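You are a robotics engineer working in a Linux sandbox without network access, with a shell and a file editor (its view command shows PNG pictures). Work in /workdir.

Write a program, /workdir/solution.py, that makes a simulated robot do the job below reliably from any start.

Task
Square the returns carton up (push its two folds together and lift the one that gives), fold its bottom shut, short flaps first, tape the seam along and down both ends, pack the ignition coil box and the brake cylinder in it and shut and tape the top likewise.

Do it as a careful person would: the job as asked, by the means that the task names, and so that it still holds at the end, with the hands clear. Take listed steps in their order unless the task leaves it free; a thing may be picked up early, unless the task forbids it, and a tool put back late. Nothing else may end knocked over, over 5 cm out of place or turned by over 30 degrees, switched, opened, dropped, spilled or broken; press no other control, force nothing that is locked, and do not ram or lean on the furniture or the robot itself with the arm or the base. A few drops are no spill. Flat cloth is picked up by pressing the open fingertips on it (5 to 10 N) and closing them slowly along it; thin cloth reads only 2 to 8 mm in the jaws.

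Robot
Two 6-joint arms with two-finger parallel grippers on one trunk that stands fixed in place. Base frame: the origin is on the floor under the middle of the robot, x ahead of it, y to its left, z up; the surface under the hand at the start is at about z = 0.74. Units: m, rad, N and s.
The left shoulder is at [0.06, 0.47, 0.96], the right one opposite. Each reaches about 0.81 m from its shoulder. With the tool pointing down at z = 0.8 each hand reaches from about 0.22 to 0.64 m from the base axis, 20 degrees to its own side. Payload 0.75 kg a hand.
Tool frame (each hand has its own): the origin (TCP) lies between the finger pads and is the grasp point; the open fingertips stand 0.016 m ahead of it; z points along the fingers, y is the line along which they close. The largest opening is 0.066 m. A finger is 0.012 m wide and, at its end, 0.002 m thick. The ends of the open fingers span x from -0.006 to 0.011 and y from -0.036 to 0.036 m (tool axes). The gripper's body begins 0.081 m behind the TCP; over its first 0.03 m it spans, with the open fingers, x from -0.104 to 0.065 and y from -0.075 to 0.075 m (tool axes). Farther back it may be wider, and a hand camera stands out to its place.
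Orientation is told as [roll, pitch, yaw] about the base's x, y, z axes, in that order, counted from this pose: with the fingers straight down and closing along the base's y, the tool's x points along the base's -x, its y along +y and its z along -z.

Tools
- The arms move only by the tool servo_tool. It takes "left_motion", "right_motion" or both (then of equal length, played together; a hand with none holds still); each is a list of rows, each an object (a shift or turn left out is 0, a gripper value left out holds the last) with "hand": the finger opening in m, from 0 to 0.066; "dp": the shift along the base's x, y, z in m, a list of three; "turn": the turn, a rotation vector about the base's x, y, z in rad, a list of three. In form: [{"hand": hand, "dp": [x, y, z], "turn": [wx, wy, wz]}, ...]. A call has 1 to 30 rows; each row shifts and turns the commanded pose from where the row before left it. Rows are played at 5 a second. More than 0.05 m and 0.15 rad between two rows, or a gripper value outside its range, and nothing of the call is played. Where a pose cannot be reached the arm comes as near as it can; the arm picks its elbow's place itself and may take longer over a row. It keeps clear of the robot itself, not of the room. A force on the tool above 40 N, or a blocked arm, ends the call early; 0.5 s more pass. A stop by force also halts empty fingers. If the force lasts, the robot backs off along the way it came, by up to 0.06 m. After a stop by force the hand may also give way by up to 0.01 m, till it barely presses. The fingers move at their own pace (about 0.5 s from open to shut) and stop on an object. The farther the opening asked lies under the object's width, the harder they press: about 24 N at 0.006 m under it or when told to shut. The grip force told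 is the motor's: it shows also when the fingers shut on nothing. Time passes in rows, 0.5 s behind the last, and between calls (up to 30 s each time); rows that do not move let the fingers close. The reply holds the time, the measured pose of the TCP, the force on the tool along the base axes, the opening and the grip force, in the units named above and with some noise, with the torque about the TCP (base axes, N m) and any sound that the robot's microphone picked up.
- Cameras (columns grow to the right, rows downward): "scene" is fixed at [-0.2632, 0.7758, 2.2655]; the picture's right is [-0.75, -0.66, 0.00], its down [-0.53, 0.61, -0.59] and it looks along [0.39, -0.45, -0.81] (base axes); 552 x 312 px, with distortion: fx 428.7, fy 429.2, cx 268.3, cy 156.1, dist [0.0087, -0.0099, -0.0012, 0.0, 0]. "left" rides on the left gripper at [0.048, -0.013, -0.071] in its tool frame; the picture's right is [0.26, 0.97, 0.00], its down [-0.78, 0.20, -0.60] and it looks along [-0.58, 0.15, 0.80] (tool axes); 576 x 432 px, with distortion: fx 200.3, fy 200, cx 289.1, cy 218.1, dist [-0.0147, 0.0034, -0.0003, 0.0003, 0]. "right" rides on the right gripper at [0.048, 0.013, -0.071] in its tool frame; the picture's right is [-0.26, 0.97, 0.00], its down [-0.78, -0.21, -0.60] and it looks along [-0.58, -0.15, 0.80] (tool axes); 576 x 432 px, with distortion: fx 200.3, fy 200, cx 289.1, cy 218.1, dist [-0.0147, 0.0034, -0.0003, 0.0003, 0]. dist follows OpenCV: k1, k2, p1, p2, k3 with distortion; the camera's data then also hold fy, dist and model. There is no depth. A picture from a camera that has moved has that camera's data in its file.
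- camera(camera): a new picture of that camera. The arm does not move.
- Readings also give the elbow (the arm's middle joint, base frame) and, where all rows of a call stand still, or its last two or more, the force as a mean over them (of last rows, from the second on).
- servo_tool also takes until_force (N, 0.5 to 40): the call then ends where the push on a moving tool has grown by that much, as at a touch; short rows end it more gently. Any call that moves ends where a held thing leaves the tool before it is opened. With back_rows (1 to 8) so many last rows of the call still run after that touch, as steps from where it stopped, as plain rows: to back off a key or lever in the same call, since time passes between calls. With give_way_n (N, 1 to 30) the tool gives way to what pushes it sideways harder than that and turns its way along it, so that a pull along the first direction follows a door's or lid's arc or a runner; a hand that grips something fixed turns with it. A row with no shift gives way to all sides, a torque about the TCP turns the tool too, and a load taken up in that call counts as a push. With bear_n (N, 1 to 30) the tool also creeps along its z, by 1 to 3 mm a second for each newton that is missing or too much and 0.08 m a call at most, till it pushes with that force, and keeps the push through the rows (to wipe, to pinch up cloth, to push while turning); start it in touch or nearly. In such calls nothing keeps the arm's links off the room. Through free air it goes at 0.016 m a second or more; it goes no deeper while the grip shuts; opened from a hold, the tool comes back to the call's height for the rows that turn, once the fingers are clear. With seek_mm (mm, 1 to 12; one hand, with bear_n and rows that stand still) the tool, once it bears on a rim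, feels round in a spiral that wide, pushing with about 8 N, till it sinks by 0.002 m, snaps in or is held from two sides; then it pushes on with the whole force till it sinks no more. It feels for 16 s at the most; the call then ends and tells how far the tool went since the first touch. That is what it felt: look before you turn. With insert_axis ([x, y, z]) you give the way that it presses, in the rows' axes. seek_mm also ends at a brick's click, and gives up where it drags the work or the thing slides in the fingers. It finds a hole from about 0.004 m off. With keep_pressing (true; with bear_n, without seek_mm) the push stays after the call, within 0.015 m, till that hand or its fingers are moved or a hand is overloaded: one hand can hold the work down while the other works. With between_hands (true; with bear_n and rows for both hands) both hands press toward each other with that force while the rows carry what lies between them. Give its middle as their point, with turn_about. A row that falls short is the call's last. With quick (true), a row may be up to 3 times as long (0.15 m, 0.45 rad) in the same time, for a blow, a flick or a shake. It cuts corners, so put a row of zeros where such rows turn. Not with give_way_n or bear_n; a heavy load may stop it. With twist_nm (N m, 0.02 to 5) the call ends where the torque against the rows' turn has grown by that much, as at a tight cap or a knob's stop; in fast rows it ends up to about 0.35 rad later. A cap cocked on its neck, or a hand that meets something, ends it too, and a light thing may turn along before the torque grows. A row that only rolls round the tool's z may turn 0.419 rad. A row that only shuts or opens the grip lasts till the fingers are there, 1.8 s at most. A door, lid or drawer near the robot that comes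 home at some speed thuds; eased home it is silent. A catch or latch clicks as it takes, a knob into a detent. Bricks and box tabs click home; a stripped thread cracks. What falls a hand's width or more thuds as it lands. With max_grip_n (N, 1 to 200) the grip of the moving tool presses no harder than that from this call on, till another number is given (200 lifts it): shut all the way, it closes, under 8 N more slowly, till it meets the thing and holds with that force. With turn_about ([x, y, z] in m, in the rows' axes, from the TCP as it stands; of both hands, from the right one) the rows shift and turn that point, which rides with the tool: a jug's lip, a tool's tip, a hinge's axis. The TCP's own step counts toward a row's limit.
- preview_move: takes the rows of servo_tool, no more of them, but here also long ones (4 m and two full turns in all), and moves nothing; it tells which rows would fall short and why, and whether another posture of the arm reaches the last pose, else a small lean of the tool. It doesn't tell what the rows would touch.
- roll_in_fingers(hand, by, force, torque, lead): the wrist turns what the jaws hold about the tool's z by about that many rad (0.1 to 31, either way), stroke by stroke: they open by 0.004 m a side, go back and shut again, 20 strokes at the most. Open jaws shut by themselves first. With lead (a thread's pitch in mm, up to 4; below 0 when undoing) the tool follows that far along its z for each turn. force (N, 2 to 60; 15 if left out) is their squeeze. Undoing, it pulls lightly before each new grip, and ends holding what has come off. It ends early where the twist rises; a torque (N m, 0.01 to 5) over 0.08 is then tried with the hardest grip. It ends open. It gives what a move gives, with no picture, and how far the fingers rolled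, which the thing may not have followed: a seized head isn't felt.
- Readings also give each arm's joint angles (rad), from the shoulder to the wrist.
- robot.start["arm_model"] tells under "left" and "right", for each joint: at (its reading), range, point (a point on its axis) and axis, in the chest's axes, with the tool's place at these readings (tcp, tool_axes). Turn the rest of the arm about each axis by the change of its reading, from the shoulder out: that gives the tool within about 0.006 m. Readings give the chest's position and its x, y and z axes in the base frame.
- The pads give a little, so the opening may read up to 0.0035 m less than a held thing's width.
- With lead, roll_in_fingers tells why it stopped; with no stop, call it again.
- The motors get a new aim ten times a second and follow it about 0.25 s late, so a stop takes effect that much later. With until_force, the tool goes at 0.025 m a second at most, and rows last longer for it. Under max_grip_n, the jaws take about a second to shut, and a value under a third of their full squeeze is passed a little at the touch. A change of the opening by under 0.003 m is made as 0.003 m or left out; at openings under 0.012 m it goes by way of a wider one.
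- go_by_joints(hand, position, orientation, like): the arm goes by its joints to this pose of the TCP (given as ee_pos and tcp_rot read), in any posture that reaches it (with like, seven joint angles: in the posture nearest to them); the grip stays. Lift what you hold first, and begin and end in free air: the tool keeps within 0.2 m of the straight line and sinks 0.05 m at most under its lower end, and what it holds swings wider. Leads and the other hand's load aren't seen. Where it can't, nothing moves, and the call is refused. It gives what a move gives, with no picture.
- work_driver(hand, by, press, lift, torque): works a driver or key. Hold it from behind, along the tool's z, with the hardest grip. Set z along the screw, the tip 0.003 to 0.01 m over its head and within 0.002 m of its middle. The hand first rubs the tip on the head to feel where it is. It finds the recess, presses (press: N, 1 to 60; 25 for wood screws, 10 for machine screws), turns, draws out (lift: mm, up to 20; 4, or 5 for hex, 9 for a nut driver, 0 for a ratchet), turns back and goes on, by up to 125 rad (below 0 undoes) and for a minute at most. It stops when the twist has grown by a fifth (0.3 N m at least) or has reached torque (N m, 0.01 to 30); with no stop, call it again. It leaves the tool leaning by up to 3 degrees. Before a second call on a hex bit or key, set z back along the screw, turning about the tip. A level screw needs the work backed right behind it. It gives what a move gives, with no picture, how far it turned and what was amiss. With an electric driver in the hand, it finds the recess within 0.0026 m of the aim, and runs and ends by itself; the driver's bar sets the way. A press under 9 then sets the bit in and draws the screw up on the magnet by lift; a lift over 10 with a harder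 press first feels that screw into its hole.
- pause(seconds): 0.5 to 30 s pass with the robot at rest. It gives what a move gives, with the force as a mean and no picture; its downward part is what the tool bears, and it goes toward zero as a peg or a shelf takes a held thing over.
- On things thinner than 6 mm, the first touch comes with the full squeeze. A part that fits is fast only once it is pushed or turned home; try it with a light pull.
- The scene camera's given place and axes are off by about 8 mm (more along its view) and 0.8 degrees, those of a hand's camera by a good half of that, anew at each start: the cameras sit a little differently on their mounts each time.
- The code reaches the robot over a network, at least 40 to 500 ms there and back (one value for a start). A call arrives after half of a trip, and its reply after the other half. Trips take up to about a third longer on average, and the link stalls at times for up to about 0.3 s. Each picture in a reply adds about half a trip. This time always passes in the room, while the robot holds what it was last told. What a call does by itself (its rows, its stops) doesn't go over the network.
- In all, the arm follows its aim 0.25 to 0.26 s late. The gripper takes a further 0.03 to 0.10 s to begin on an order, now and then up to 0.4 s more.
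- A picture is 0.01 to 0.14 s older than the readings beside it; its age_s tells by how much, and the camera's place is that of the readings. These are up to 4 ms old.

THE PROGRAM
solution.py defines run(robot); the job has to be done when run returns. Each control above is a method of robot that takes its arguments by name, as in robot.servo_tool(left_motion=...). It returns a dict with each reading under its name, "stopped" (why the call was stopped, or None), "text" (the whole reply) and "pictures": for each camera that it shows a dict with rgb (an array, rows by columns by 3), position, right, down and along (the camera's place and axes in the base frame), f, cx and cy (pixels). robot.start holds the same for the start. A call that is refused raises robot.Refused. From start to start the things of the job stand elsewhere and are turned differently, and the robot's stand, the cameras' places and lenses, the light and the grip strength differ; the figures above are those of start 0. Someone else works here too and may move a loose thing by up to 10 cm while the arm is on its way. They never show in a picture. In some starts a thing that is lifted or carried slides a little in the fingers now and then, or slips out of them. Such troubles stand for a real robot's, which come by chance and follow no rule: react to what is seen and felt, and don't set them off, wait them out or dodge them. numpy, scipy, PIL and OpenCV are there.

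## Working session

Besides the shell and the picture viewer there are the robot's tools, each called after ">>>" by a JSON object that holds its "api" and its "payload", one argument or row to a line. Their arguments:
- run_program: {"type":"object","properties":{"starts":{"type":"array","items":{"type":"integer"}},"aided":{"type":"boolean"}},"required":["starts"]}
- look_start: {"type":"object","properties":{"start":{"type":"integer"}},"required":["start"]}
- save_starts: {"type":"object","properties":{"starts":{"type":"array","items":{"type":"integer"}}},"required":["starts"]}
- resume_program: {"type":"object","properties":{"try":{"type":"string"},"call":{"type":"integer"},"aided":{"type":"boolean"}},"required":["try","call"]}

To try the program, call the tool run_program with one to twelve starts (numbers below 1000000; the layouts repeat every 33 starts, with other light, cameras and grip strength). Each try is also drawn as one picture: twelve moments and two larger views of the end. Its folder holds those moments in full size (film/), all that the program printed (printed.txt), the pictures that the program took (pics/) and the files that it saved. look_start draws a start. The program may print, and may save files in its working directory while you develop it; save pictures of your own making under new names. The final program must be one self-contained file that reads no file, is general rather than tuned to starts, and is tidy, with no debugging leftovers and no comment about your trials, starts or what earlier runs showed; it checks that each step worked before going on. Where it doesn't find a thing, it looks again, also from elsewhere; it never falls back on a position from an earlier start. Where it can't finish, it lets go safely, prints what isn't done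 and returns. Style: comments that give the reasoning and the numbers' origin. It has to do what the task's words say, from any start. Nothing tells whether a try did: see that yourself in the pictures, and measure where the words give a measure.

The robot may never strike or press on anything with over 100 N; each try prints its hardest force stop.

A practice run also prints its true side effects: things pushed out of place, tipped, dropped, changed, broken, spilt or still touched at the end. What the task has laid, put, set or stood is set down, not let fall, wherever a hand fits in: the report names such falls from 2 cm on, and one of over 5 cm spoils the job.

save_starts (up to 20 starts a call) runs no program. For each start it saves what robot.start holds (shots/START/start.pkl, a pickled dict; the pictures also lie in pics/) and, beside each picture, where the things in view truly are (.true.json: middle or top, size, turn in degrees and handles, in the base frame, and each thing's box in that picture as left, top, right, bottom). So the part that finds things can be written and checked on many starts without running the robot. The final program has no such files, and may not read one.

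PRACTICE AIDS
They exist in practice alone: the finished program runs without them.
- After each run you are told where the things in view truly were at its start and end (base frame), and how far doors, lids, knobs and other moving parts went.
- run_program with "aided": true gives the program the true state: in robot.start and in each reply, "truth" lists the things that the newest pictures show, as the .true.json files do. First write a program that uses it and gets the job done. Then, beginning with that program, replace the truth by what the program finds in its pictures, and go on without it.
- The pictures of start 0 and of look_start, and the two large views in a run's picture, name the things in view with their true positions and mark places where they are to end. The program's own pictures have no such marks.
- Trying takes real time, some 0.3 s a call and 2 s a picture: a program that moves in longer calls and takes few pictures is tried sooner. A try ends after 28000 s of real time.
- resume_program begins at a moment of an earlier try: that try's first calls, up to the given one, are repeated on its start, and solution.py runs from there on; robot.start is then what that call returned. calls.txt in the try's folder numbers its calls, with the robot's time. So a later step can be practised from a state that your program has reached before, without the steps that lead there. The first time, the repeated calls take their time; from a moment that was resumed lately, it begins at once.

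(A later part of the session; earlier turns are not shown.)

```bash
cd /workdir; cat src/p6_flaps.py src/p7_gun.py src/p8_parts.py
```

```text
# ---------------------------------------------------------------------------------------------- the flaps

END, EDGE = (LONG + BOARD) / 2, (SHORT + BOARD) / 2  # from the middle to the hinges of the short and long flaps


class Flaps(Tube):

    def top(self):
        """A frame in the middle of the standing carton's upper end, level with the long flaps' hinges."""
        p, R = self.carton.pose()
        return p + Z * HINGE[0], R

    def fold_pair(self, poses, normal, start, angles, wait):
        """Folds two flaps at once, so that the pushes cancel. poses(angle, radius) are the hands' on the flaps, and
        they push along normal(hand, angle). A hand that stays behind would slide to the hinge and lose its lever,
        so it then pushes harder. A crease keeps 0.6 of its angle once it has been held for some seconds."""
        for h, pose in poses(start, .08).items():
            self.travel(h, shifted(pose, Z * .05), 0)
        self.to(poses(start), .012, free=True)
        force = dict.fromkeys(SIDE, 6.)
        for angle in angles:
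            self.to(poses(angle), .006, push={h: force[h] * normal(h, angle) for h in SIDE})
            behind = {h: -self.lag(h) @ normal(h, angle) for h in SIDE}
            LOG('   fold', angle, np.round([*force.values()], 1), np.round([*behind.values()], 3))
            if max(behind.values()) > .03:
                raise Trouble('a flap jams')
            force = {h: np.clip(force[h] + 400 * behind[h], 3, 15) for h in SIDE}
        self.hold(SIDE, 5 * wait)
        self.through({h: [poses(a)[h] for a in np.linspace(angles[-1], .4 * angles[-1], 4)] for h in SIDE}, .008, free=True)
        self.by({h: Z * .1 + .02 * side * self.top()[1][:, 1] for h, side in SIDE.items()}, .02, free=True)

    def fold_short_flaps(self):
        """Folded to 154 degrees, which upright fingers just allow, they stay flat by themselves."""
        top = self.top()

        def poses(angle, radius=.05):
            point = V(0, END, HINGE[1] - HINGE[0]) + radius * heading(-90, 90 - angle) + .005 * heading(90, angle)
            lean = np.interp(angle, (60, 130), (25, 0))
            return {h: tip_at(top, point * V(1, side, 1), frame(heading(-90 * side, lean - 90), -Y * side))
                    for h, side in SIDE.items()}

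        self.fold_pair(poses, lambda h, angle: -top[1] @ heading(90 * SIDE[h], angle), -18,
                       (15, 45, 75, 105, 130, 145, 156), 8)
        self.carton = self.carton.but(short=92)

    def fold_long_flaps(self, sense=1):
        """Inward, or with sense -1 outward, which makes room for the gripper. The left hand takes the near flap and
        the right hand the far one, each leaning to its own side."""
        top, now = self.top(), self.carton.state[[9 + FAR, 9 + NEAR]]

        def poses(angle, radius=.068):
            point = V(-EDGE, -.015, 0) + radius * heading(0, 90 - angle) + .005 * sense * heading(180, angle)
            return {h: tip_at(top, point * V(side, side, 1), frame(heading(-90 * side, -48 if sense > 0 else -62), Z))
                    for h, side in SIDE.items()}

        if sense > 0:
            start, angles = now.min() - 16, [a for a in (-15, -2, 10, 18, 26, 34, 42, 52, 64, 77, 90) if a > now.min()]
        else:
            start, angles = now.max() + 14, (-8, -20, -32, -45)
        self.fold_pair(poses, lambda h, angle: -sense * top[1] @ heading(90 + 90 * SIDE[h], angle), start, angles, 12)
        self.carton = self.carton.but(long=.6 * angles[-1])

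    def on_seam(self, height):
        return tip_at(self.top(), V(0, .045, height), frame(heading(-90, -46), Z))

    def on_near_flap(self, height):
        return tip_at(self.top(), V(-.064, .05, height), frame(-heading(140, 42), -Z))

    def hold_flaps(self):
        """The left hand's open fingers come down on both long flaps and press them flat."""
        self.travel(LEFT, self.on_seam(.08), OPEN)
        self.to({LEFT: self.on_seam(.055)}, .01, free=True)
        self.to({LEFT: self.on_seam(.006)}, .005, push={LEFT: -14 * Z})
        self.carton = self.carton.but(long=90)

    def anchor(self):
        """The left hand presses on the near flap, out of the gun's way, so that the carton does not slide."""
        self.travel(LEFT, self.on_near_flap(.04), 0)
        self.to({LEFT: self.on_near_flap(.011)}, .008, free=True)
        self.to({LEFT: self.on_near_flap(.005)}, .001, push={LEFT: -20 * Z})


# ---------------------------------------------------------------------------------------------- the tape gun

def held(grasp):
    """The gun's frame in the tool's axes. It pivots about the line of the jaws (0: along the fingers), may lie
    shifted along its x and z, and has about 6 degrees of swing either way between the fingers."""
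    pivot, x, z, swing = grasp
    R = about(Y, pivot) @ frame(-X, Z) @ about(Z, swing)
    return -R @ V(x, 0, z), R


# Only with the gun pivoted this far does the arm reach both end walls.
PIVOT = 43

# Ways of the roller's middle: y and z from the middle of the top, the slope of the handle, the push in y and z, and
# the swing that this push gives the gun. The roller touches the top at z = 0.014 and the end walls at y = 0.136;
# tape sticks from about 5 N on. The push is taken off before each corner, or the roller would jump there.
TACK = [(-.075, .03, 72, 0, 0, 0), (-.075, .014, 72, 0, -9, 0), (-.12, .014, 72, -2, -9, 3), (-.137, .01, 72, 0, 0, 0),
        (-.136, -.012, 72, 3, 0, 0), (-.136, -.02, 72, 3, -3, 0)]
UP_LEFT_WALL = [(.136, -.022, 94, -6, 2, 8), (.136, -.005, 92, -6, 2, 8), (.136, -.002, 88, -3, 2, 2),
                (.133, .01, 85, -3, 0, 2), (.122, .017, 80, -3, -2, 2)]
# The handle sinks on the way, since the blade would else meet the right edge and cut too soon.
ALONG_SEAM = [(.1, .014, 76, -3, -9, 4), (.03, .014, 70, -3, -9, 5), (-.04, .014, 62, -3, -9, 6),
              (-.09, .014, 48, -3, -8, 6), (-.119, .014, 38, -3, -6, 7), (-.12, .015, 37, -2, -1, 1),
              (-.136, .018, 36, -1, 0, 0), (-.146, .006, 35, 0, 0, 0), (-.143, -.011, 35, 0, 0, 0)]
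DOWN_RIGHT_WALL = [(-.137, -.011, 35, 5, 0, 0), (-.137, -.011, 35, 8, 0, -3), (-.137, -.011, 35, 10, 0, -6),
                   (-.137, -.03, 35, 10, -3, -6), (-.137, -.05, 35, 10, -3, -6)]


class Gun(Flaps):

    tilt = PIVOT + 27

    def set_grasp(self, grasp):
        self.grasp, (p, R) = grasp, held(grasp)
        balls = V((-.04, 0, 0, .022), (.05, 0, 0, .03), (*ROLL, .058), (.19, -.015, 0, .035), (*ROLLER, .028))
        self.load[RIGHT] = np.c_[p + balls[:, :3] @ R.T, balls[:, 3]]
        self.nose[RIGHT], self.burden[RIGHT] = p + R @ ROLLER, (4.5 * Z, p + R @ V(.11, .01, 0))

    def see_grasp(self):
        """Measures how the gun sits, in its hand's own picture and in one taken by the other hand."""
        def solids(grasp):
            return placed(chain(self.pose(RIGHT), held(grasp)), GUN)

        self.travel(RIGHT, self.gun_at(-.075, .12, 72))
        p, R = chain(self.pose(RIGHT), held(self.grasp))
        views = [self.picture(RIGHT), self.look(LEFT, p + R @ ROLL, 80, 35, .25)]
        views[0].hidden, views[1].hidden = [], self.hiding(LEFT, loads=False)
        match = Match(views, self.gun.colours, 2)
        grasp, _ = match.best(solids, self.grasp, V(6, .01, .006, 4), V(24, 0, 0, 0))
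        LOG('  see_grasp', np.round(grasp * V(1, 1e3, 1e3, 1), 1), round(match.covered(solids(grasp)).mean(), 2)); self.guntell()
        if match.covered(solids(grasp)).mean() < .3:
            raise Trouble('the tape gun does not sit in the hand as it should')
        self.set_grasp(grasp * V(1, 1, 1, 0))

    def see_gun(self):
        self.see_thing(RIGHT, self.gun, [GUN_AREA, (V(.5, -.4, 0), (.3, .45, 180))], rolls=(0, 180))

    def take_gun(self):
        """Takes the handle from behind and above."""
        self.park(LEFT)
        self.see_gun()
        if self.gun_place is None:
            self.gun_place = self.gun.spot
        grasp = V(-65 if self.gun.roll == 0 else 65, .008, 0, 0)
        pose = chain(self.gun.pose(), inverse(held(grasp)))
        self.travel(RIGHT, shifted(pose, Z * .09), .05)
        self.to({RIGHT: shifted(pose, Z * .045)}, .015, free=True)
        self.still_there(RIGHT, self.gun)
        self.settle([RIGHT])
        self.to({RIGHT: pose}, .01, free=True)
        self.grip({RIGHT: 0}, 5)
        if not .015 < self.width(RIGHT) < .027:  # the handle is 22 mm thick
            self.grip({RIGHT: .05})
            raise Trouble('the tape gun is not between the fingers')
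        self.holding.add(RIGHT)
        del self.things[self.gun.name]
        self.by({RIGHT: Z * .12}, .012)
        self.set_grasp(V(-10, *grasp[1:]))

    def tilt_gun(self):
        """The gun's weight pivots it in the jaws till it hangs within about 27 degrees of straight down."""
        def pose(angle):
            return V(.5, -.58, np.interp(angle, (25, 40, 70, 90), (1.06, 1.08, 1.22, 1.3))), about(Y, -angle) @ DOWN

        self.to({RIGHT: pose(25)}, .012)
        for angle in np.linspace(25, self.tilt, 4)[1:]:
            self.to({RIGHT: pose(angle)}, .012)
        self.hold([RIGHT], 5)
        self.set_grasp(V(PIVOT, 0, -.008, 0))
        self.to({RIGHT: (V(.45, -.5, 1.15), about(Y, -PIVOT) @ DOWN)}, .012)

    def put_gun_back(self):
        """Sets the gun's front on the table and lowers the handle behind it, so that it pivots back in the jaws.
        While it stands steeply the front cannot slide forward, so it is drawn back a little."""
        front, way = V(.246, 0, -.028), []
        for slope, back, lean in ((70, .08, self.grasp[0] + 20), (58, .09, 57), (45, .1, 50), (22, .05, 38), (0, 0, 25)):
            R = about(Y, slope)
            way.append(chain(on_table(*self.gun_place, self.gun.height), (front - back * X + R @ (.006 * X - front), about(Y, -lean) @ DOWN)))
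        self.to({RIGHT: (V(.45, -.55, 1.15), about(Y, -self.grasp[0]) @ DOWN)}, .012)
        self.through({RIGHT: [shifted(way[0], Z * .08), shifted(way[0], Z * .015)]}, .012)
        self.through({RIGHT: way}, .008)
        self.let_go(RIGHT)
        self.grip({RIGHT: .05}, 4)
        self.by({RIGHT: Z * .09}, .015, free=True)
        self.gun.spot, self.gun.roll = self.gun_place, 0
        self.things[self.gun.name] = self.gun.box()

    def gun_at(self, y, z, slope, swing=0):
        """The tool's pose with the roller's middle here over the seam, and the handle rising at this slope."""
        R = frame(X, heading(90, -slope))
        grasp = self.grasp + V(0, 0, 0, swing)
        return chain(chain(self.top(), (V(0, y, z) - R @ ROLLER, R)), inverse(held(grasp)))

    def roll(self, rows, until=None):
        """Takes the roller along the rows, or till that sound: tape rips off the roll and snaps when it parts.
        After a mishap the tape is torn off while the left hand still holds the carton down."""
        for y, z, slope, sideways, upward, swing in rows:
            self.heard = ''
            try:
                self.to({RIGHT: self.gun_at(y, z, slope, swing)}, .005, push={RIGHT: self.top()[1] @ V(0, sideways, upward)})
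            except Trouble:
                self.press({LEFT: -15 * Z})
                self.fly((1.2 * y, z + .01, slope), (1.2 * y, .04, np.clip(slope, 60, 80)), (-.21, .08, 65))
                raise
            self.tell([RIGHT], 'roll %g %g %g %g %g %g' % (y, z, slope, sideways, upward, swing)); self.guntell()
            if until and until in self.heard:
                return True

    def fly(self, *places):
        self.through({RIGHT: [self.gun_at(*place) for place in places]}, .015, free=True)

    def lift_left(self):
        self.press({LEFT: -2 * Z})
        self.by({LEFT: V(0, .015, .06)}, .01, free=True)

    def tack(self):
        """A short piece of tape keeps the flaps shut, so that the left hand can leave the seam."""
        self.hold_flaps()
        self.fly((-.075, .04, 72))
        self.roll(TACK, until='snap')
        self.fly((-.16, 0, 72), (-.17, .08, 72))
        self.lift_left()

    def tape_seam(self):
        """One strip from 5 cm down the left wall over the top to 5 cm down the right wall, where the handle is
        raised till the blade cuts."""
        self.anchor()
        self.fly((.1, .06, 76), (.16, .035, 80), (.16, -.04, 93))
        self.roll([(.138, -.04, 95, -3, 0, 2), (.136, -.04, 95, -6, 0, 8)])
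        self.roll(UP_LEFT_WALL + ALONG_SEAM + DOWN_RIGHT_WALL)
        self.roll([(-.137, -.05, slope, 9, 0, -6) for slope in (48, 55, 62)], until='snap')
        self.fly((-.15, -.05, 55), (-.19, -.02, 60), (-.21, .08, 65))
        self.lift_left()

    def reach_to_spare(self, spot):
        """For taping the carton at this spot, and for carrying it there and away."""
        trial = copy.copy(self)
        trial.carton, trial.grasp = copy.deepcopy(self.carton), V(PIVOT, 0, -.008, 0)
        trial.carton.state[[0, 1, 3]] = spot
        poses = [(RIGHT, trial.gun_at(*row[:3], row[5])) for row in UP_LEFT_WALL[:4] + DOWN_RIGHT_WALL[::2]]
        poses += [(RIGHT, trial.gun_at(.16, -.04, 93)), (LEFT, trial.on_seam(.08)), (LEFT, trial.on_near_flap(.04))]
        for out in (0, .05):
            poses += end_holds(trial.carton.pose()[0], spot[2], 0, 12, out).items()
        return min(self.arm[h].spare(pose) for h, pose in poses)

    def taping_spot(self):
        """The spot on the table and before the leaflet that leaves the arms the most reach to spare."""
        def score(spot):
            points = outline_points((*on_table(*spot), V(EDGE, END, 0)))
            free = box_distance(points, stack([self.things['leaflet'], PLATFORM])).min()
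            return min(self.reach_to_spare(spot), free, points[:, 0].min() + .02 - self.table.near_edge())

        spots = itertools.product(np.arange(.32, .41, .015), np.arange(-.21, -.15, .01), range(3, 19, 3))
        return max(map(np.array, spots), key=score)

    def tape_gaps(self):
        """The stretches where no picture shows tape on both sides of the middle. Tape is yellower than the board
        beside it, but not where it glares, hence the many directions."""
        p, R = self.top()
        stretches = {'along the seam': (Z, [(0, y, .002) for y in np.linspace(-.11, .11, 12)])}
        for h, side in SIDE.items():
            stretches[f'down the {h} end'] = side * Y, [(0, side * END, -z) for z in (.012, .024, .036)]
        taped = {name: np.zeros(len(points), bool) for name, (_, points) in stretches.items()}
        for (turned, elevation, y), h in itertools.product(((95, 35, .1), (40, 62, 0), (60, 40, .08), (110, 65, .04)), SIDE):
            view = self.look(h, p + R @ Y * y * SIDE[h], 180 - turned * SIDE[h], elevation, .26)
            self.park(h)
            for name, (normal, points) in stretches.items():
                across = p + (V(*points) + V(-.06, -.008, .008, .06)[:, None, None] * X) @ R.T
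                yellow, shown = view.at(view.yellow, across), view.at(view.gains(cardboard, 1), across) > 0
                if unit(view.pose[0] - across[1].mean(0)) @ R @ normal > .25:
                    taped[name] |= shown.all(0) & (yellow[1:3].min(0) - yellow[::3].max(0) > .2)
            LOG('  tape', *(''.join('.#'[int(b)] for b in t) for t in taped.values()))
            if all(found.all() for found in taped.values()):
                break
        return [name for name, found in taped.items() if not found.all()]


# ---------------------------------------------------------------------------------------------- the two parts

# The height of the middle, how far beyond it the fingertips go, how far the hand may lean across the part, the
# opening, the part's width and the grip. 12 N bears the coil box and spares its thin card.
HOLDS = {'ignition coil box': (.028, 0, (0,), OPEN, .05, 12), 'brake cylinder': (.019, .006, (0, -10, 10, -20, 20), .05, .033, 20)}
FLOOR = .006  # the carton's bottom is one or two boards thick


class Parts(Gun):

    def grasps(self, part):
        """Poses of the hand in the part's frame, each with a cost for being far from upright."""
        height, depth, leans, *_ = HOLDS[part.name]
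        return [(1e-4 * (abs(tilt) + 2 * abs(lean)),
                 tip_at((Z * height, about(Z, half) @ about(X, lean)), -depth * Z, about(Y, tilt) @ DOWN))
                for half in (0, 180) for tilt in (0, -15, 15, -30, 30, -45, 45, -58, 58) for lean in leans]

    def in_carton(self, spot):
        p, R = self.carton.pose()
        return self.carton.standing and (abs((spot[:2] - p[:2]) @ R[:2, :2]) < V(SHORT, LONG) / 2).all()

    def way_down(self, part, spot, grasp, room):
        """How much room the hand and the part have on their best straight way to this spot, and its two ends.
        Into the carton it begins above the flaps, which reach 0.19 m high."""
        inside, opening = self.in_carton(spot), HOLDS[part.name][3]
        end = shifted(chain(on_table(*spot), grasp), Z * FLOOR * inside)
        body, best = outline_points(chain(on_table(*spot), part.bounds[:2]) + part.bounds[2:]), (-1, None, None)
        for rise in [V(0, y, .215) for y in (0, .03, .06)] if inside else [.04 * Z - .05 * end[1][:, 2]]:
            shifts = np.linspace(0 * Z, rise, 7 if inside else 3)
            qs = [self.arm[LEFT].joints(shifted(end, shift)) for shift in shifts]
            if all(q is not None for q in qs) and self.gap(LEFT, qs[0], opening, stack([TABLE_TOP])) > 0:
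                gap = min(*(self.gap(LEFT, q, opening, room) for q in qs), .025,
                          box_distance((body + shifts[:, None]).reshape(-1, 3), room).min())
                if gap > best[0]:
                    best = gap, shifted(end, rise), end
        return best

    def plan(self, part, goals):
        """The ways down to the part and to the best of the goals (cost, spot) with one and the same grasp, or None."""
        boards = [b for b in zip(*self.carton.boards()) if b[0][2] > TABLE + .02 or not self.carton.standing]
        others = [box for name, box in self.things.items() if name != part.name and not self.in_carton(box[0])]
        room = stack([PLATFORM, *POSTS, *boards, *others])
        picks = [(cost, grasp, self.way_down(part, part.spot, grasp, room)) for cost, grasp in self.grasps(part)]
        best, found = -1, None
        for (price, spot), (cost, grasp, pick) in itertools.product(sorted(goals, key=lambda goal: goal[0]), picks):
            if pick[0] > .002 and pick[0] - price - cost > best:
                place = self.way_down(part, spot, grasp, room)
                score = min(pick[0], place[0]) - price - cost
                if place[0] > .002 and score > best:
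                    best, found = score, (grasp, pick[1:], place[1:], spot)
        LOG('  plan', part.name, part.spot, found and (found[3], round(best, 4), np.round(found[0][1][:, 2], 2)))
        return found

    def free_spots(self, part, keep_out):
        """Goals on the table, clear of the boxes in keep_out. Up to 0.53 m out an upright hand can take the part."""
        others = stack([box for name, box in self.things.items() if name != part.name] + [PLATFORM])
        goals = []
        for spot in itertools.product(np.arange(.26, .73, .02), np.arange(.08, .56, .02), range(0, 180, 30)):
            reach = norm(self.arm[LEFT].shoulder[:2] - spot[:2])
            if .28 < reach < .68:
                middle, axes, half = part.box(spot)
                points = outline_points((middle, axes, half))
                if (self.table.top[self.table.index(outline_points((middle, axes, half + .01)))].all()
                        and box_distance(points, keep_out).min() > 0 and box_distance(points, others).min() > .035):
                    goals.append((.1 * max(reach - .53, 0) + .02 * (.56 - spot[1]), V(*spot)))
        return goals

    def move_part(self, part, grasp, pick, place, spot):
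        *_, opening, width, force = HOLDS[part.name]
        self.park(RIGHT)
        self.travel(LEFT, pick[0], opening)
        self.still_there(LEFT, part)
        self.settle([LEFT])
        self.to({LEFT: pick[1]}, .01, free=True)
        self.grip({LEFT: 0}, 8, max_grip_n=force)
        self.hold([LEFT], 1, max_grip_n=force)
        if not width - .008 < self.width(LEFT) < width + .008:
            self.grip({LEFT: opening}, max_grip_n=200)
            self.to({LEFT: pick[0]}, .015, free=True)
            raise Trouble(f'the {part.name} is not between the fingers')
        (p, R), (middle, _, half) = inverse(grasp), part.bounds
        self.load[LEFT] = V(*[(*p + R @ (middle + X * x * half[0]), norm(half[1:])) for x in (-.6, 0, .6)])
        self.holding.add(LEFT)
        self.way_back = pick
        del self.things[part.name]
        self.to({LEFT: pick[0]}, .012, free=True)
        self.travel(LEFT, place[0])
        self.set_down(part, place, opening)
        part.spot = spot

    def set_down(self, part, way, opening):
        """Lowers the part till it bears, which may be early if it has slid in the fingers."""
        self.to({LEFT: between(*way, 1 - .02 / (way[0][0] - way[1][0])[2])}, .012, free=True)
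        self.to({LEFT: shifted(way[1], Z * .014)}, .004, free=True)
        self.settle([LEFT])
        self.touch([LEFT], reach=.03)
        self.let_go(LEFT)
        self.grip({LEFT: min(opening, self.width(LEFT) + .012)}, 4, max_grip_n=200)
        self.to({LEFT: way[0]}, .015, free=True)

    def swing_round(self, part):
        """Far out the hand reaches only by pointing along the part. So one that lies crosswise is pushed at its
        farther end, which turns it about a point 25 mm beyond its middle."""
        p, R = part.pose()
        outward = unit((p - self.arm[LEFT].shoulder) * V(1, 1, 0))
        along, across = (R[:, i] * np.sign(R[:, i] @ outward) for i in (0, 1))
        pivot, sense, half = p - .025 * along, np.sign(np.cross(along, across)[2]), part.bounds[2]
        lever = (.025 + half[0] - .014) * along - (half[1] + .003) * across + .02 * Z
        end, way = min(np.degrees(math.acos(min(along @ outward, 1))) - 15, 55), []
        for point in [pivot + lever - .025 * across] + [pivot + about(Z, sense * a) @ lever for a in np.linspace(0, end, 6)]:
            poses = [backed((point, frame(outward - Z * math.tan(rad(slope)), -Z)), TIP) for slope in range(65, 29, -3)]
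            way += [pose for pose in poses for q in [self.arm[LEFT].joints(pose)] if q is not None and q[2] > .65][:1]
        if end < 10 or len(way) < 4:
            raise Trouble(f'the {part.name} is out of reach')
        self.travel(LEFT, shifted(backed(way[0], .03), .03 * Z), 0)
        self.still_there(LEFT, part)
        self.through({LEFT: way}, .006, free=True)
        self.to({LEFT: shifted(backed(way[-1], .03), .04 * Z)}, .012, free=True)

    def move_aside(self, part, keep_out):
        plan = self.plan(part, self.free_spots(part, keep_out))
        if plan:
            self.move_part(part, *plan)
        else:
            self.swing_round(part)

    def see_packed(self, part):
        """Whether it lies in the carton; if so, it has its spot there."""
        seen, p = copy.copy(part), self.carton.pose()[0]
        seen.height, views = FLOOR, [self.look(h, V(*p[:2], TABLE), 90 * SIDE[h], 80, .36) for h in (RIGHT, LEFT)]
        others = [box for name, box in self.things.items() if name != part.name]
        quality = seen.locate(views, V(*p[:2], 0), (.07, .1, 90), self.table, others)
        LOG('  see_packed', part.name, seen.spot, round(quality, 2))
        if quality > .3:
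            part.spot, self.things[part.name] = seen.spot, seen.box()
        return quality > .3
```

```bash
cd /workdir; cat src/p2_eye.py src/p3_things.py; cat dev/m5.py
```

```text
# ---------------------------------------------------------------------------------------------- pictures

TABLE = .74


def colour_cast(hues):
    """How far the table's hue, the commonest one near green, lies from that in neutral light."""
    neutral = found = V(-.3, .18)
    for radius in (.2, .15, .12, .12):
        near = hues[norm(hues - found, axis=1) < radius]
        found = np.median(near, 0) if len(near) else found
    return found - neutral


class View:
    """A picture with its lens. Its pose is the camera's place and its axes right, down, along."""

    def __init__(self, picture, cast=None):
        self.rgb = picture['rgb']
        self.size = V(*self.rgb.shape[1::-1])
        self.pose = V(*picture['position']), np.column_stack([picture[k] for k in ('right', 'down', 'along')])
        self.focus, self.centre = V(picture['f'], picture.get('fy', picture['f'])), V(picture['cx'], picture['cy'])
        self.distortion = V(*picture.get('dist', [0] * 5))
        self.hidden = []  # boxes that stand in the way
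        # Ratios of the colours do not change with the brightness. Without the camera's cast, log(red / green) and
        # log(green / blue) are -0.3 and 0.18 on the table, 0.2 and 0.36 on cardboard and 0.5 and 1.1 on tape.
        r, g, b = np.log(cv2.GaussianBlur(self.rgb.astype(np.float32), (0, 0), .8) + 4).transpose(2, 0, 1)
        hues, self.light = np.stack([r - g, g - b], -1), (r + g + b) / 3
        self.cast = colour_cast(hues[self.light > 3.5]) if cast is None else cast
        self.red, self.yellow = np.float32(hues - self.cast).transpose(2, 0, 1)
        self.card = np.clip((self.red + .3) / .5, 0, 1) * np.clip((self.red + self.yellow + .05) / .5, 0, 1)

    def pixels(self, points, pose=None):
        p, R = pose or self.pose
        d = (points - p) @ R
        x, y = (d[..., i] / np.maximum(d[..., 2], 1e-3) for i in (0, 1))
        k1, k2, p1, p2, k3 = self.distortion
        r = np.minimum(x * x + y * y, 5)
        gain = 1 + r * (k1 + r * (k2 + r * k3))
        bent = [x * gain + 2 * p1 * x * y + p2 * r, y * gain + 2 * p2 * x * y + p1 * r]
        return np.stack(bent, -1) * self.focus + self.centre

    def rays(self, uv, pose=None):
        flat = cv2.undistortPoints(((uv - self.centre) / self.focus).reshape(-1, 1, 2), np.eye(3), self.distortion)
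        d = np.c_[flat[:, 0], np.ones(len(uv))] @ (pose or self.pose)[1].T
        return d / norm(d, axis=1, keepdims=True)

    def shows(self, uv, margin=5):
        return ((uv > margin) & (uv < self.size - 1 - margin)).all(-1)

    def paint(self, solids, shrink):
        """A picture, shrunk by that much, of convex solids (points, number), with the nearer ones on top."""
        picture, (eye, R) = np.zeros((self.size[::-1] // shrink).astype(int), np.uint8), self.pose
        for points, number in sorted(solids, key=lambda solid: -norm(solid[0].mean(0) - eye)):
            if ((points - eye) @ R[:, 2]).max() > .01:
                uv = np.clip((self.pixels(points) + .5) / shrink - .5, -2000, 2000)
                cv2.fillConvexPoly(picture, cv2.convexHull(np.int32(uv * 8)), number, shift=3)
        return picture

    def gains(self, colour, shrink, others=()):
        """From 1 where the picture has this colour to -1 where not; 0 where something may stand in the way."""
        image = cv2.resize(np.clip(colour(self), -1, 1), np.int32(self.size // shrink), interpolation=cv2.INTER_AREA)
        return image * (self.paint([(corners(box), 1) for box in [*self.hidden, *others]], shrink) == 0)

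    def at(self, image, points):
        """What an image of this view's size holds where the points show; 0 outside it."""
        uv = self.pixels(points)
        return sample(image, uv) * self.shows(uv)


class Match:
    """Scores solids (points, colour) by the pixels of their colours that they cover in the views."""

    def __init__(self, views, colours, shrink, others=()):
        self.views, self.shrink, self.numbers = views, shrink, {c: i + 2 for i, c in enumerate(colours)}
        self.gains = [[view.gains(colour, shrink, others) for colour in colours] for view in views]

    def covered(self, solids):
        solids = [(points, self.numbers.get(colour, 1)) for points, colour in solids]
        pictures = [view.paint(solids, self.shrink) for view in self.views]
        return np.concatenate([gain[picture == i + 2] for picture, gains in zip(pictures, self.gains)
                               for i, gain in enumerate(gains)])

    def best(self, solids, x, steps, span=0):
        """The x for which solids(x) score most, and that score: first on a grid within span, then by simplex."""
        def loss(k):
            return -self.covered(solids(x + steps * k)).sum()

        k = V(*min(itertools.product(*(np.arange(-n, n + 1) for n in np.floor(span / steps + 1e-6))), key=loss))
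        for size in (.5, -.25):
            simplex = k + size * np.eye(len(x) + 1, len(x))
            k = minimize(loss, k, method='Nelder-Mead', options=dict(initial_simplex=simplex, xatol=.03, fatol=1e9)).x
        return x + steps * k, -loss(k)


def sample(image, uv):
    return map_coordinates(image, [uv[..., 1], uv[..., 0]], order=1, mode='nearest')


def cast(origin, rays, boxes):
    """How far each ray goes till it meets one of the boxes, and that face's outward normal."""
    middle, axes, half = boxes
    start, d = np.einsum('bi,bij->bj', origin - middle, axes), np.einsum('ni,bij->nbj', rays, axes) + 1e-9
    enter = -start / d - half / abs(d)
    t = enter.max(2)
    t = np.where((t < (-start / d + half / abs(d)).min(2)) & (t > 0), t, np.inf)
    i, box = np.arange(len(rays)), t.argmin(1)
    axis = enter[i, box].argmax(1)
    return t[i, box], -axes[box, :, axis] * np.sign(d[i, box, axis])[:, None]


def edge_points(halves):
    """Points every 11 mm along the boxes' long edges: the box, the place in shares of its half sizes, the axis."""
    return stack([(box, np.roll([t, a, b], axis), axis) for box, half in enumerate(halves)
                  for axis in np.flatnonzero(half > .011)
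                  for t in np.linspace(-1, 1, 2 * int(half[axis] / .0055) + 1)[1::2]
                  for a in (1, -1) for b in (1, -1)])


def located(boxes, points, chosen):
    box, share = points[0][chosen], points[1][chosen]
    return boxes[0][box] + np.einsum('nij,nj->ni', boxes[1][box], share * boxes[2][box])


def outline(view, pose, boxes, points):
    """The edge points that should show, their outward normals in the picture, and whether the room is behind
    them (else it is a board that faces another way)."""
    (box, share, axis), eye = points, pose[0]
    i = np.arange(len(box))
    P, R = located(boxes, points, i), boxes[1][box]
    one, other = (R[i, :, (axis + k) % 3] * share[i, (axis + k) % 3, None] for k in (1, 2))
    uv = view.pixels(P, pose)
    rim = ((eye - P) * one).sum(1) * ((eye - P) * other).sum(1) < 0
    k = np.flatnonzero(rim & view.shows(uv) & ((P - eye) @ pose[1][:, 2] > .03))
    if not len(k):
        return k, np.zeros((0, 2)), np.zeros(0, bool)
    P, uv = P[k], uv[k]
    normal = (view.pixels(P + 1e-3 * R[k, :, axis[k]], pose) - uv)[:, ::-1] * V(1, -1)
    normal *= np.sign(((view.pixels(P + 1e-4 * (one + other)[k], pose) - uv) * normal).sum(1))[:, None]
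    normal /= norm(normal, axis=1, keepdims=True) + 1e-12
    depth = norm(P - eye, axis=1)
    within, beside, beyond = (cast(eye, view.rays(uv + step * normal, pose), boxes) for step in (-4, 1, 4))
    free = np.isinf(beside[0]) & np.isinf(beyond[0])
    crease = np.isfinite(within[0] + beside[0] + beyond[0]) & ((within[1] * beyond[1]).sum(1) < .8)
    keep = (free | crease) & (cast(eye, (P - eye) / depth[:, None], boxes)[0] > depth - .0015)
    for step in (-5, 5) if view.hidden else ():
        keep &= cast(eye, view.rays(uv + step * normal, pose), stack(view.hidden))[0] > depth + .03
    return k[keep], normal[keep], free[keep]


def find_edges(view, uv, normal, free, reach):
    """How far out along each normal the edge really lies, and how well it shows (0: not at all). Against the
    room the cardboard's colour ends there; against another board the brightness changes."""
    steps = np.arange(-reach - 3., reach + 4)
    line, aside = uv[:, None] + steps[:, None] * normal[:, None], V(-1, 1) * normal[:, None, ::-1]
    card, light = (sum(sample(image, line + k * aside) for k in (-2, 0, 2)) / 3 for image in (view.card, view.light))
    fall = (card[:, :-6] + card[:, 1:-5] + 2 * card[:, 2:-4] - 2 * card[:, 4:-2] - card[:, 5:-1] - card[:, 6:]) / 4
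    change = 4 * abs(light[:, 2:-4] - light[:, 4:-2]) * (np.minimum(card[:, :-6], card[:, 6:]) > .5)
    score, steps = np.where(free[:, None], fall, np.minimum(change, .5 + .1 * change)), steps[3:-3]
    i, j = np.arange(len(uv)), np.clip((score * (1 - .3 * (steps / reach) ** 2)).argmax(1), 1, len(steps) - 2)
    before, peak, after = score[i, j - 1], score[i, j], score[i, j + 1]
    found = (peak >= np.maximum(before, after)) & (peak > .18)
    fine = found * .5 * (before - after) / np.minimum(before - 2 * peak + after, -1e-6)
    return steps[j] + fine, found * np.minimum(2 * peak, 1) * np.where(free, 1, .5)


def track(views, scene, guess, spread, reaches):
    """Fits scene(x) -> (boxes, the views' poses) to the edges in the views, looking for them within fewer pixels
    each round. The guess counts as right to within spread. Gives x, its uncertainty, and for each view whether
    each point of the outline against the room was found within 1.5 pixels."""
    x, points = guess.copy(), edge_points(scene(guess)[0][2])

    def misses(x):
        boxes, poses = scene(x)
        return [((view.pixels(located(boxes, points, k), pose) - uv) * normal).sum(1)
                for view, pose, (k, normal, uv, _, _) in zip(views, poses, edges)]

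    for reach in reaches:
        (boxes, poses), edges = scene(x), []
        for view, pose in zip(views, poses):
            k, normal, free = outline(view, pose, boxes, points)
            uv = view.pixels(located(boxes, points, k), pose)
            offset, weight = find_edges(view, uv, normal, free, reach)
            edges.append((k, normal, uv + offset[:, None] * normal, weight * (free | (reach <= 6)), free))
        weight, miss, step = np.concatenate([e[3] for e in edges]), np.concatenate(misses(x)), 0 * x
        J = np.column_stack([(np.concatenate(misses(x + 1e-3 * d)) - miss) / 1e-3 for d in np.diag(spread)])
        for scale in np.geomspace(reach / 2, max(.7, reach / 8), 5):  # Geman-McClure: far misses count little
            w = weight / (1 + ((miss + J @ step) / scale) ** 2) ** 2 / (2 + scale ** 2)
            information = J.T @ (w[:, None] * J) + np.eye(len(x))
            step = -np.linalg.solve(information, J.T @ (w * miss) + (x - guess) / spread)
        x = x + step * spread
    hits = [((abs(miss) < 1.5) & (e[3] > 0))[e[4]] for miss, e in zip(misses(x), edges)]
    TRACE(views, scene(x), points, edges, misses(x))
    return x, np.sqrt(np.diag(np.linalg.inv(information))) * spread, hits


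# ---------------------------------------------------------------------------------------------- the carton

# Inside length and width, thickness of the board, length of a flap, half the height of a wall; and how far
# the hinges of the long and the short flaps lie from the middle.
LONG, SHORT, BOARD, FLAP, HALF = .24, .17, .004, .085, .0505
HINGE = (.051, .047)
FAR, R_END, NEAR, L_END = range(4)  # the walls of the standing carton; lying, the first is on the table


def cardboard(view):
    return 4 * view.card - 2.4


class Carton:
    """Four walls on a parallelogram, and a flap on both ends of each. The state is x, y, z of the middle, yaw,
    the angle at the folds (90 when square) and the angles of the flaps at the lower or near end and at the upper
    or far end (0 in line with the wall, 90 shut), in m and degrees."""

    def __init__(self, x, y, yaw, standing=False, fold=2., lower=0, upper=0):
        self.standing = standing
        self.state = V(x, y, TABLE + HINGE[0] + FLAP * math.cos(rad(np.max(lower))), yaw, fold, *[0] * 8)
        self.state[5:9], self.state[9:] = lower, upper
        if np.min(lower) > 80:
            self.state[2] = TABLE + HINGE[0] + BOARD / 2

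    def pose(self, state=None):
        """The middle, and axes that are the base's turned by the yaw."""
        x, y, z, yaw, fold = (self.state if state is None else state)[:5]
        return V(x, y, z if self.standing else TABLE + BOARD + SHORT / 2 * math.sin(rad(fold))), about(Z, yaw)

    def boards(self, state=None):
        state = self.state if state is None else state
        fold, flaps = rad(state[4]), rad(state[5:]).reshape(2, 4)
        rise = SHORT / 2 * V(0, -math.cos(fold), math.sin(fold))
        corners, out = [Y * LONG / 2 - rise, -Y * LONG / 2 - rise, -Y * LONG / 2 + rise, Y * LONG / 2 + rise], []
        for i in range(4):
            a, b = corners[i], corners[(i + 1) % 4]
            half, along = norm(b - a) / 2, unit(b - a)
            normal = V(0, -along[2], along[1])
            middle = (a + b + normal * BOARD) / 2
            out.append((middle, (X, along, normal), (HALF, half, BOARD / 2)))
            for end, angle in zip((-X, X), flaps[:, i]):
                u, n = end * math.cos(angle) - normal * math.sin(angle), end * math.sin(angle) + normal * math.cos(angle)
                out.append((middle + end * HINGE[i % 2] + u * FLAP / 2, (u, along, n),
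                            (FLAP / 2, half - (.001, .003)[i % 2], BOARD / 2)))
        (middle, axes, half), (p, R) = stack(out), self.pose(state)
        R = R @ about(Y, -90) if self.standing else R
        return p + middle @ R.T, R @ axes.transpose(0, 2, 1), half

    def but(self, fold=None, short=None, long=None):
        """A copy with another angle at the folds or at the upper short or long flaps."""
        other = copy.deepcopy(self)
        for places, angle in (([4], fold), ([9 + R_END, 9 + L_END], short), ([9 + FAR, 9 + NEAR], long)):
            if angle is not None:
                other.state[places] = angle
        return other

    def search(self, match, span):
        """Moves the model, within span (m, m, degrees), to where it covers most cardboard and least else."""
        boards, p = [corners(box) for box in zip(*self.boards())], self.pose()[0]

        def solids(d):
            return [(p + V(d[0], d[1], 0) + (points - p) @ about(Z, d[2]).T, cardboard) for points in boards]

        shift, score = match.best(solids, np.zeros(3), V(.05, .05, 20), V(*span))
        self.state[[0, 1, 3]] += shift
        return score

    def fit(self, views, spread, slack=(.0015, .003), reaches=(14, 10, 6, 4, 3, 3)):
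        """Fits the state to the views' edges; each camera may be off by slack (m, rad). Gives the share of the
        outline that was found, and the number of points found."""
        def scene(x):
            errors = x[13:].reshape(-1, 6)
            return self.boards(x[:13]), [(v.pose[0] + e[:3], turn(e[3:]) @ v.pose[1]) for v, e in zip(views, errors)]

        x, doubt, hits = track(views, scene, np.r_[self.state, np.zeros(6 * len(views))],
                               np.r_[np.maximum(spread, 1e-6), np.tile(np.repeat(slack, 3), len(views))], reaches)
        self.state, self.doubt, hits = x[:13], doubt[:13], np.concatenate(hits)
        return hits.sum() / max(len(hits), 1), hits.sum()


# ---------------------------------------------------------------------------------------------- the other things

CELL = .005


def green(view):
    return np.minimum((-.16 - view.red) / .08, (view.yellow + .05) / .1)


def red(view):
    return np.minimum((view.red - .4) / .15, (.55 - view.yellow) / .15)


def orange(view):
    return np.minimum(view.red / .2, (view.yellow - .55) / .2)


def blue(view):
    return (-.15 - view.yellow) / .15


def grey(view):
    return np.minimum(-np.maximum(green(view), blue(view)), (.4 - view.red - view.yellow) / .1)


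def rounded(low, high, radius):
    """Points round a box with rounded edges."""
    ball = [unit(V(*d)) for d in itertools.product((-1, 0, 1), repeat=3) if any(d)]
    return (corners(block(V(*low) + radius, V(*high) - radius))[:, None] + radius * np.array(ball)).reshape(-1, 3)


def cylinder(start, end, radius):
    R = frame(V(*end) - start, V(.1, .2, .3))
    return np.array([V(*p) + radius * R @ heading(a, 0) for p in (start, end) for a in range(0, 360, 15)])


def placed(pose, solids):
    return [(pose[0] + points @ pose[1].T, colour) for points, colour in solids]


def on_table(x, y, yaw, height=0.):
    return V(x, y, TABLE + height), about(Z, yaw)


class Thing:
    """Lies at its spot (x, y, yaw), perhaps upside down. Its solids are told in its own frame, which is that high
    above the table."""

    def __init__(self, name, height, solids):
        self.name, self.height, self.solids, self.spot, self.roll = name, height, solids, None, 0
        self.colours = list(dict.fromkeys(colour for _, colour in solids if colour))
        points = np.vstack([points for points, _ in solids])
        self.bounds = block(points.min(0), points.max(0))

    def pose(self, spot=None):
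        return chain(on_table(*(self.spot if spot is None else spot), self.height), (0 * Z, about(X, self.roll)))

    def box(self, spot=None):
        return *chain(self.pose(spot), self.bounds[:2]), self.bounds[2]

    def plan(self, yaw):
        """Its coloured parts from above, in the cells of the table's map."""
        shape = np.zeros((81, 81), np.float32)
        for points, colour in placed(self.pose((0, 0, yaw)), self.solids):
            if colour:
                cv2.fillConvexPoly(shape, cv2.convexHull(np.int32(points[:, 1::-1] / CELL + 40.5)), 1)
        return shape

    def locate(self, views, near, span, table, others=(), rolls=(0,)):
        """Finds it within span of that spot: roughly in a plan of where the views agree on its colours, then in
        the four views that show it largest. Gives how well its colours show there, from -1 to 1."""
        def solids(spot):
            return placed(self.pose(spot), self.solids)

        match, level = Match(views, self.colours, 1, others), table.points + Z * (self.height + self.bounds[0][2])
        votes = np.array([view.at(np.max(gains, 0), level) for view, gains in zip(views, match.gains)])
        plan = np.where(table.top, votes.sum(0) / (abs(votes).sum(0) + 1), -.3)
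        outside, found = (abs(table.points[..., :2] - near[:2]) > span[:2]).any(-1), []
        for self.roll, yaw in itertools.product(rolls, near[2] + np.arange(-span[2], span[2] + 1, 10)):
            score = cv2.filter2D(plan, -1, self.plan(yaw)) - 1e6 * outside
            found.append((score.max(), self.roll, *table.points.reshape(-1, 3)[score.argmax(), :2], yaw))
        _, self.roll, *spot = max(found)
        sizes = [abs(Match([view], self.colours, 4, others).covered(solids(spot))).sum() for view in views]
        match = Match([views[i] for i in np.argsort(sizes)[-4:]], self.colours, 1, others)
        self.spot, _ = match.best(solids, V(*spot), V(.008, .008, 10), V(.008, .008, 10))
        gains = match.covered(solids(self.spot))
        return gains.sum() / (abs(gains).sum() + 200)


# The shapes are measured in pictures. The tape gun's frame: x along the handle to the front, y toward the roll, z
# along the roll's axis, away from the side plate on which the gun lies.
ROLL, ROLLER = V(.131, .027, 0), V(.234, -.033, 0)
GUN = [(rounded((-.06, -.011, -.018), (.06, .011, .018), .007), red),
       (cylinder(ROLL - .024 * Z, ROLL + .026 * Z, .053), orange),
       (cylinder(ROLL + .026 * Z, ROLL + .027 * Z, .036), red),
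       (cylinder(ROLLER - .026 * Z, ROLLER + .026 * Z, .012), None),
       (corners(block((.054, -.014, -.029), (.1, .04, -.026))), None),
       (V(*[(*corner, z) for corner in ((.1, -.014), (.1, .04), (.14, .04), (.24, -.02), (.24, -.04))
            for z in (-.029, -.026)]), None)]
COIL_BOX = [(corners(block((-.055, -.025, 0), (.055, .025, .055))), blue),
            (corners(block((-.04, -.013, .055), (.04, .013, .056))), None)]  # its white label
BRAKE_CYLINDER = [(np.vstack([cylinder((-x, 0, .019), (x, 0, .019), r) for x, r in ((.029, .0165), (.038, .011))]), grey),
                  (cylinder((-.046, 0, .019), (.046, 0, .019), .005), grey),
                  (corners(block((-.02, -.019, 0), (.02, .019, .005))), grey),
                  (cylinder((0, 0, .035), (0, 0, .046), .005), None)]  # barrel, pins, foot and brass nipple


class TableMap:
    """In each cell: 1 where bare table was seen, -1 where only other things were, 0 where nothing was. The top is
    the convex hull of the table, less 15 mm for its side faces, which are green too."""

    def __init__(self, views):
        self.points = V(.1, -1.05, TABLE) + CELL * np.stack([*np.indices((180, 330)), np.zeros((180, 330))], -1)
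        votes = np.array([view.at(view.gains(green, 1), self.points) for view in views])
        yes, no = (votes > .5).sum(0), (votes < -.5).sum(0)
        self.cells, square = np.where(yes >= 2, 1, -1 * (no >= 2)), np.ones((7, 7))
        sure = cv2.morphologyEx(np.uint8((yes >= 2) & (yes > no)), cv2.MORPH_OPEN, square)
        self.top = cv2.erode(cv2.fillConvexPoly(0 * sure, cv2.convexHull(cv2.findNonZero(sure)), 1), square) > 0

    def index(self, points):
        cell = np.clip(np.round((points - self.points[0, 0])[..., :2] / CELL), 0, V(*self.top.shape) - 1)
        return tuple(np.moveaxis(cell.astype(int), -1, 0))

    def near_edge(self):
        return self.points[(self.top[:, 130:230].mean(1) > .5).argmax(), 0, 0]

    def leaflet(self):
        """Its foot is a line 0.42 m long with table before it and beside it. It leans back by 35 degrees."""
        around = np.mgrid[-.025:.05:.01, -.245:.25:.01, :1].reshape(3, -1).T
        signs = np.where((around[:, 0] > 0) & (abs(around[:, 1]) < .21), -1, 1)
        spot = V(.62, -.15, 0)
        for span, step in ((V(.2, .25, 30), V(.01, .025, 5)), (V(.012, .025, 5), V(.003, .005, 1))):
            xs, ys, yaws = (np.arange(*ends) for ends in zip(spot - span, spot + span + 1e-6, step))
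            places = V(*itertools.product(xs, ys, [0]))
            scores = [self.cells[self.index(places[:, None] + around @ about(Z, yaw).T)] @ signs - 200 * places[:, 0]
                      for yaw in yaws]
            i, j = np.unravel_index(np.argmax(scores), np.shape(scores))
            spot = V(*places[j, :2], yaws[i])
        LOG('  leaflet foot', spot, np.max(scores) + 200 * spot[0])
        return spot


def outline_points(box):
    """Points all over a box, close enough together to tell its distance from another."""
    return box[0] + (V(*itertools.product((-1, -.5, 0, .5, 1), (-1, 0, 1), (-1, 1))) * box[2]) @ box[1].T


def leaflet_box(foot, half_width=.21):
    return *chain(on_table(*foot), (V(.097, 0, .131), about(Y, 35))), V(.004, half_width, .162)
def main(s):
    s.first=FIRST; s.stop=STOP; s.keep=KEEP; s.loud=False
    s.work(FIRST)
```

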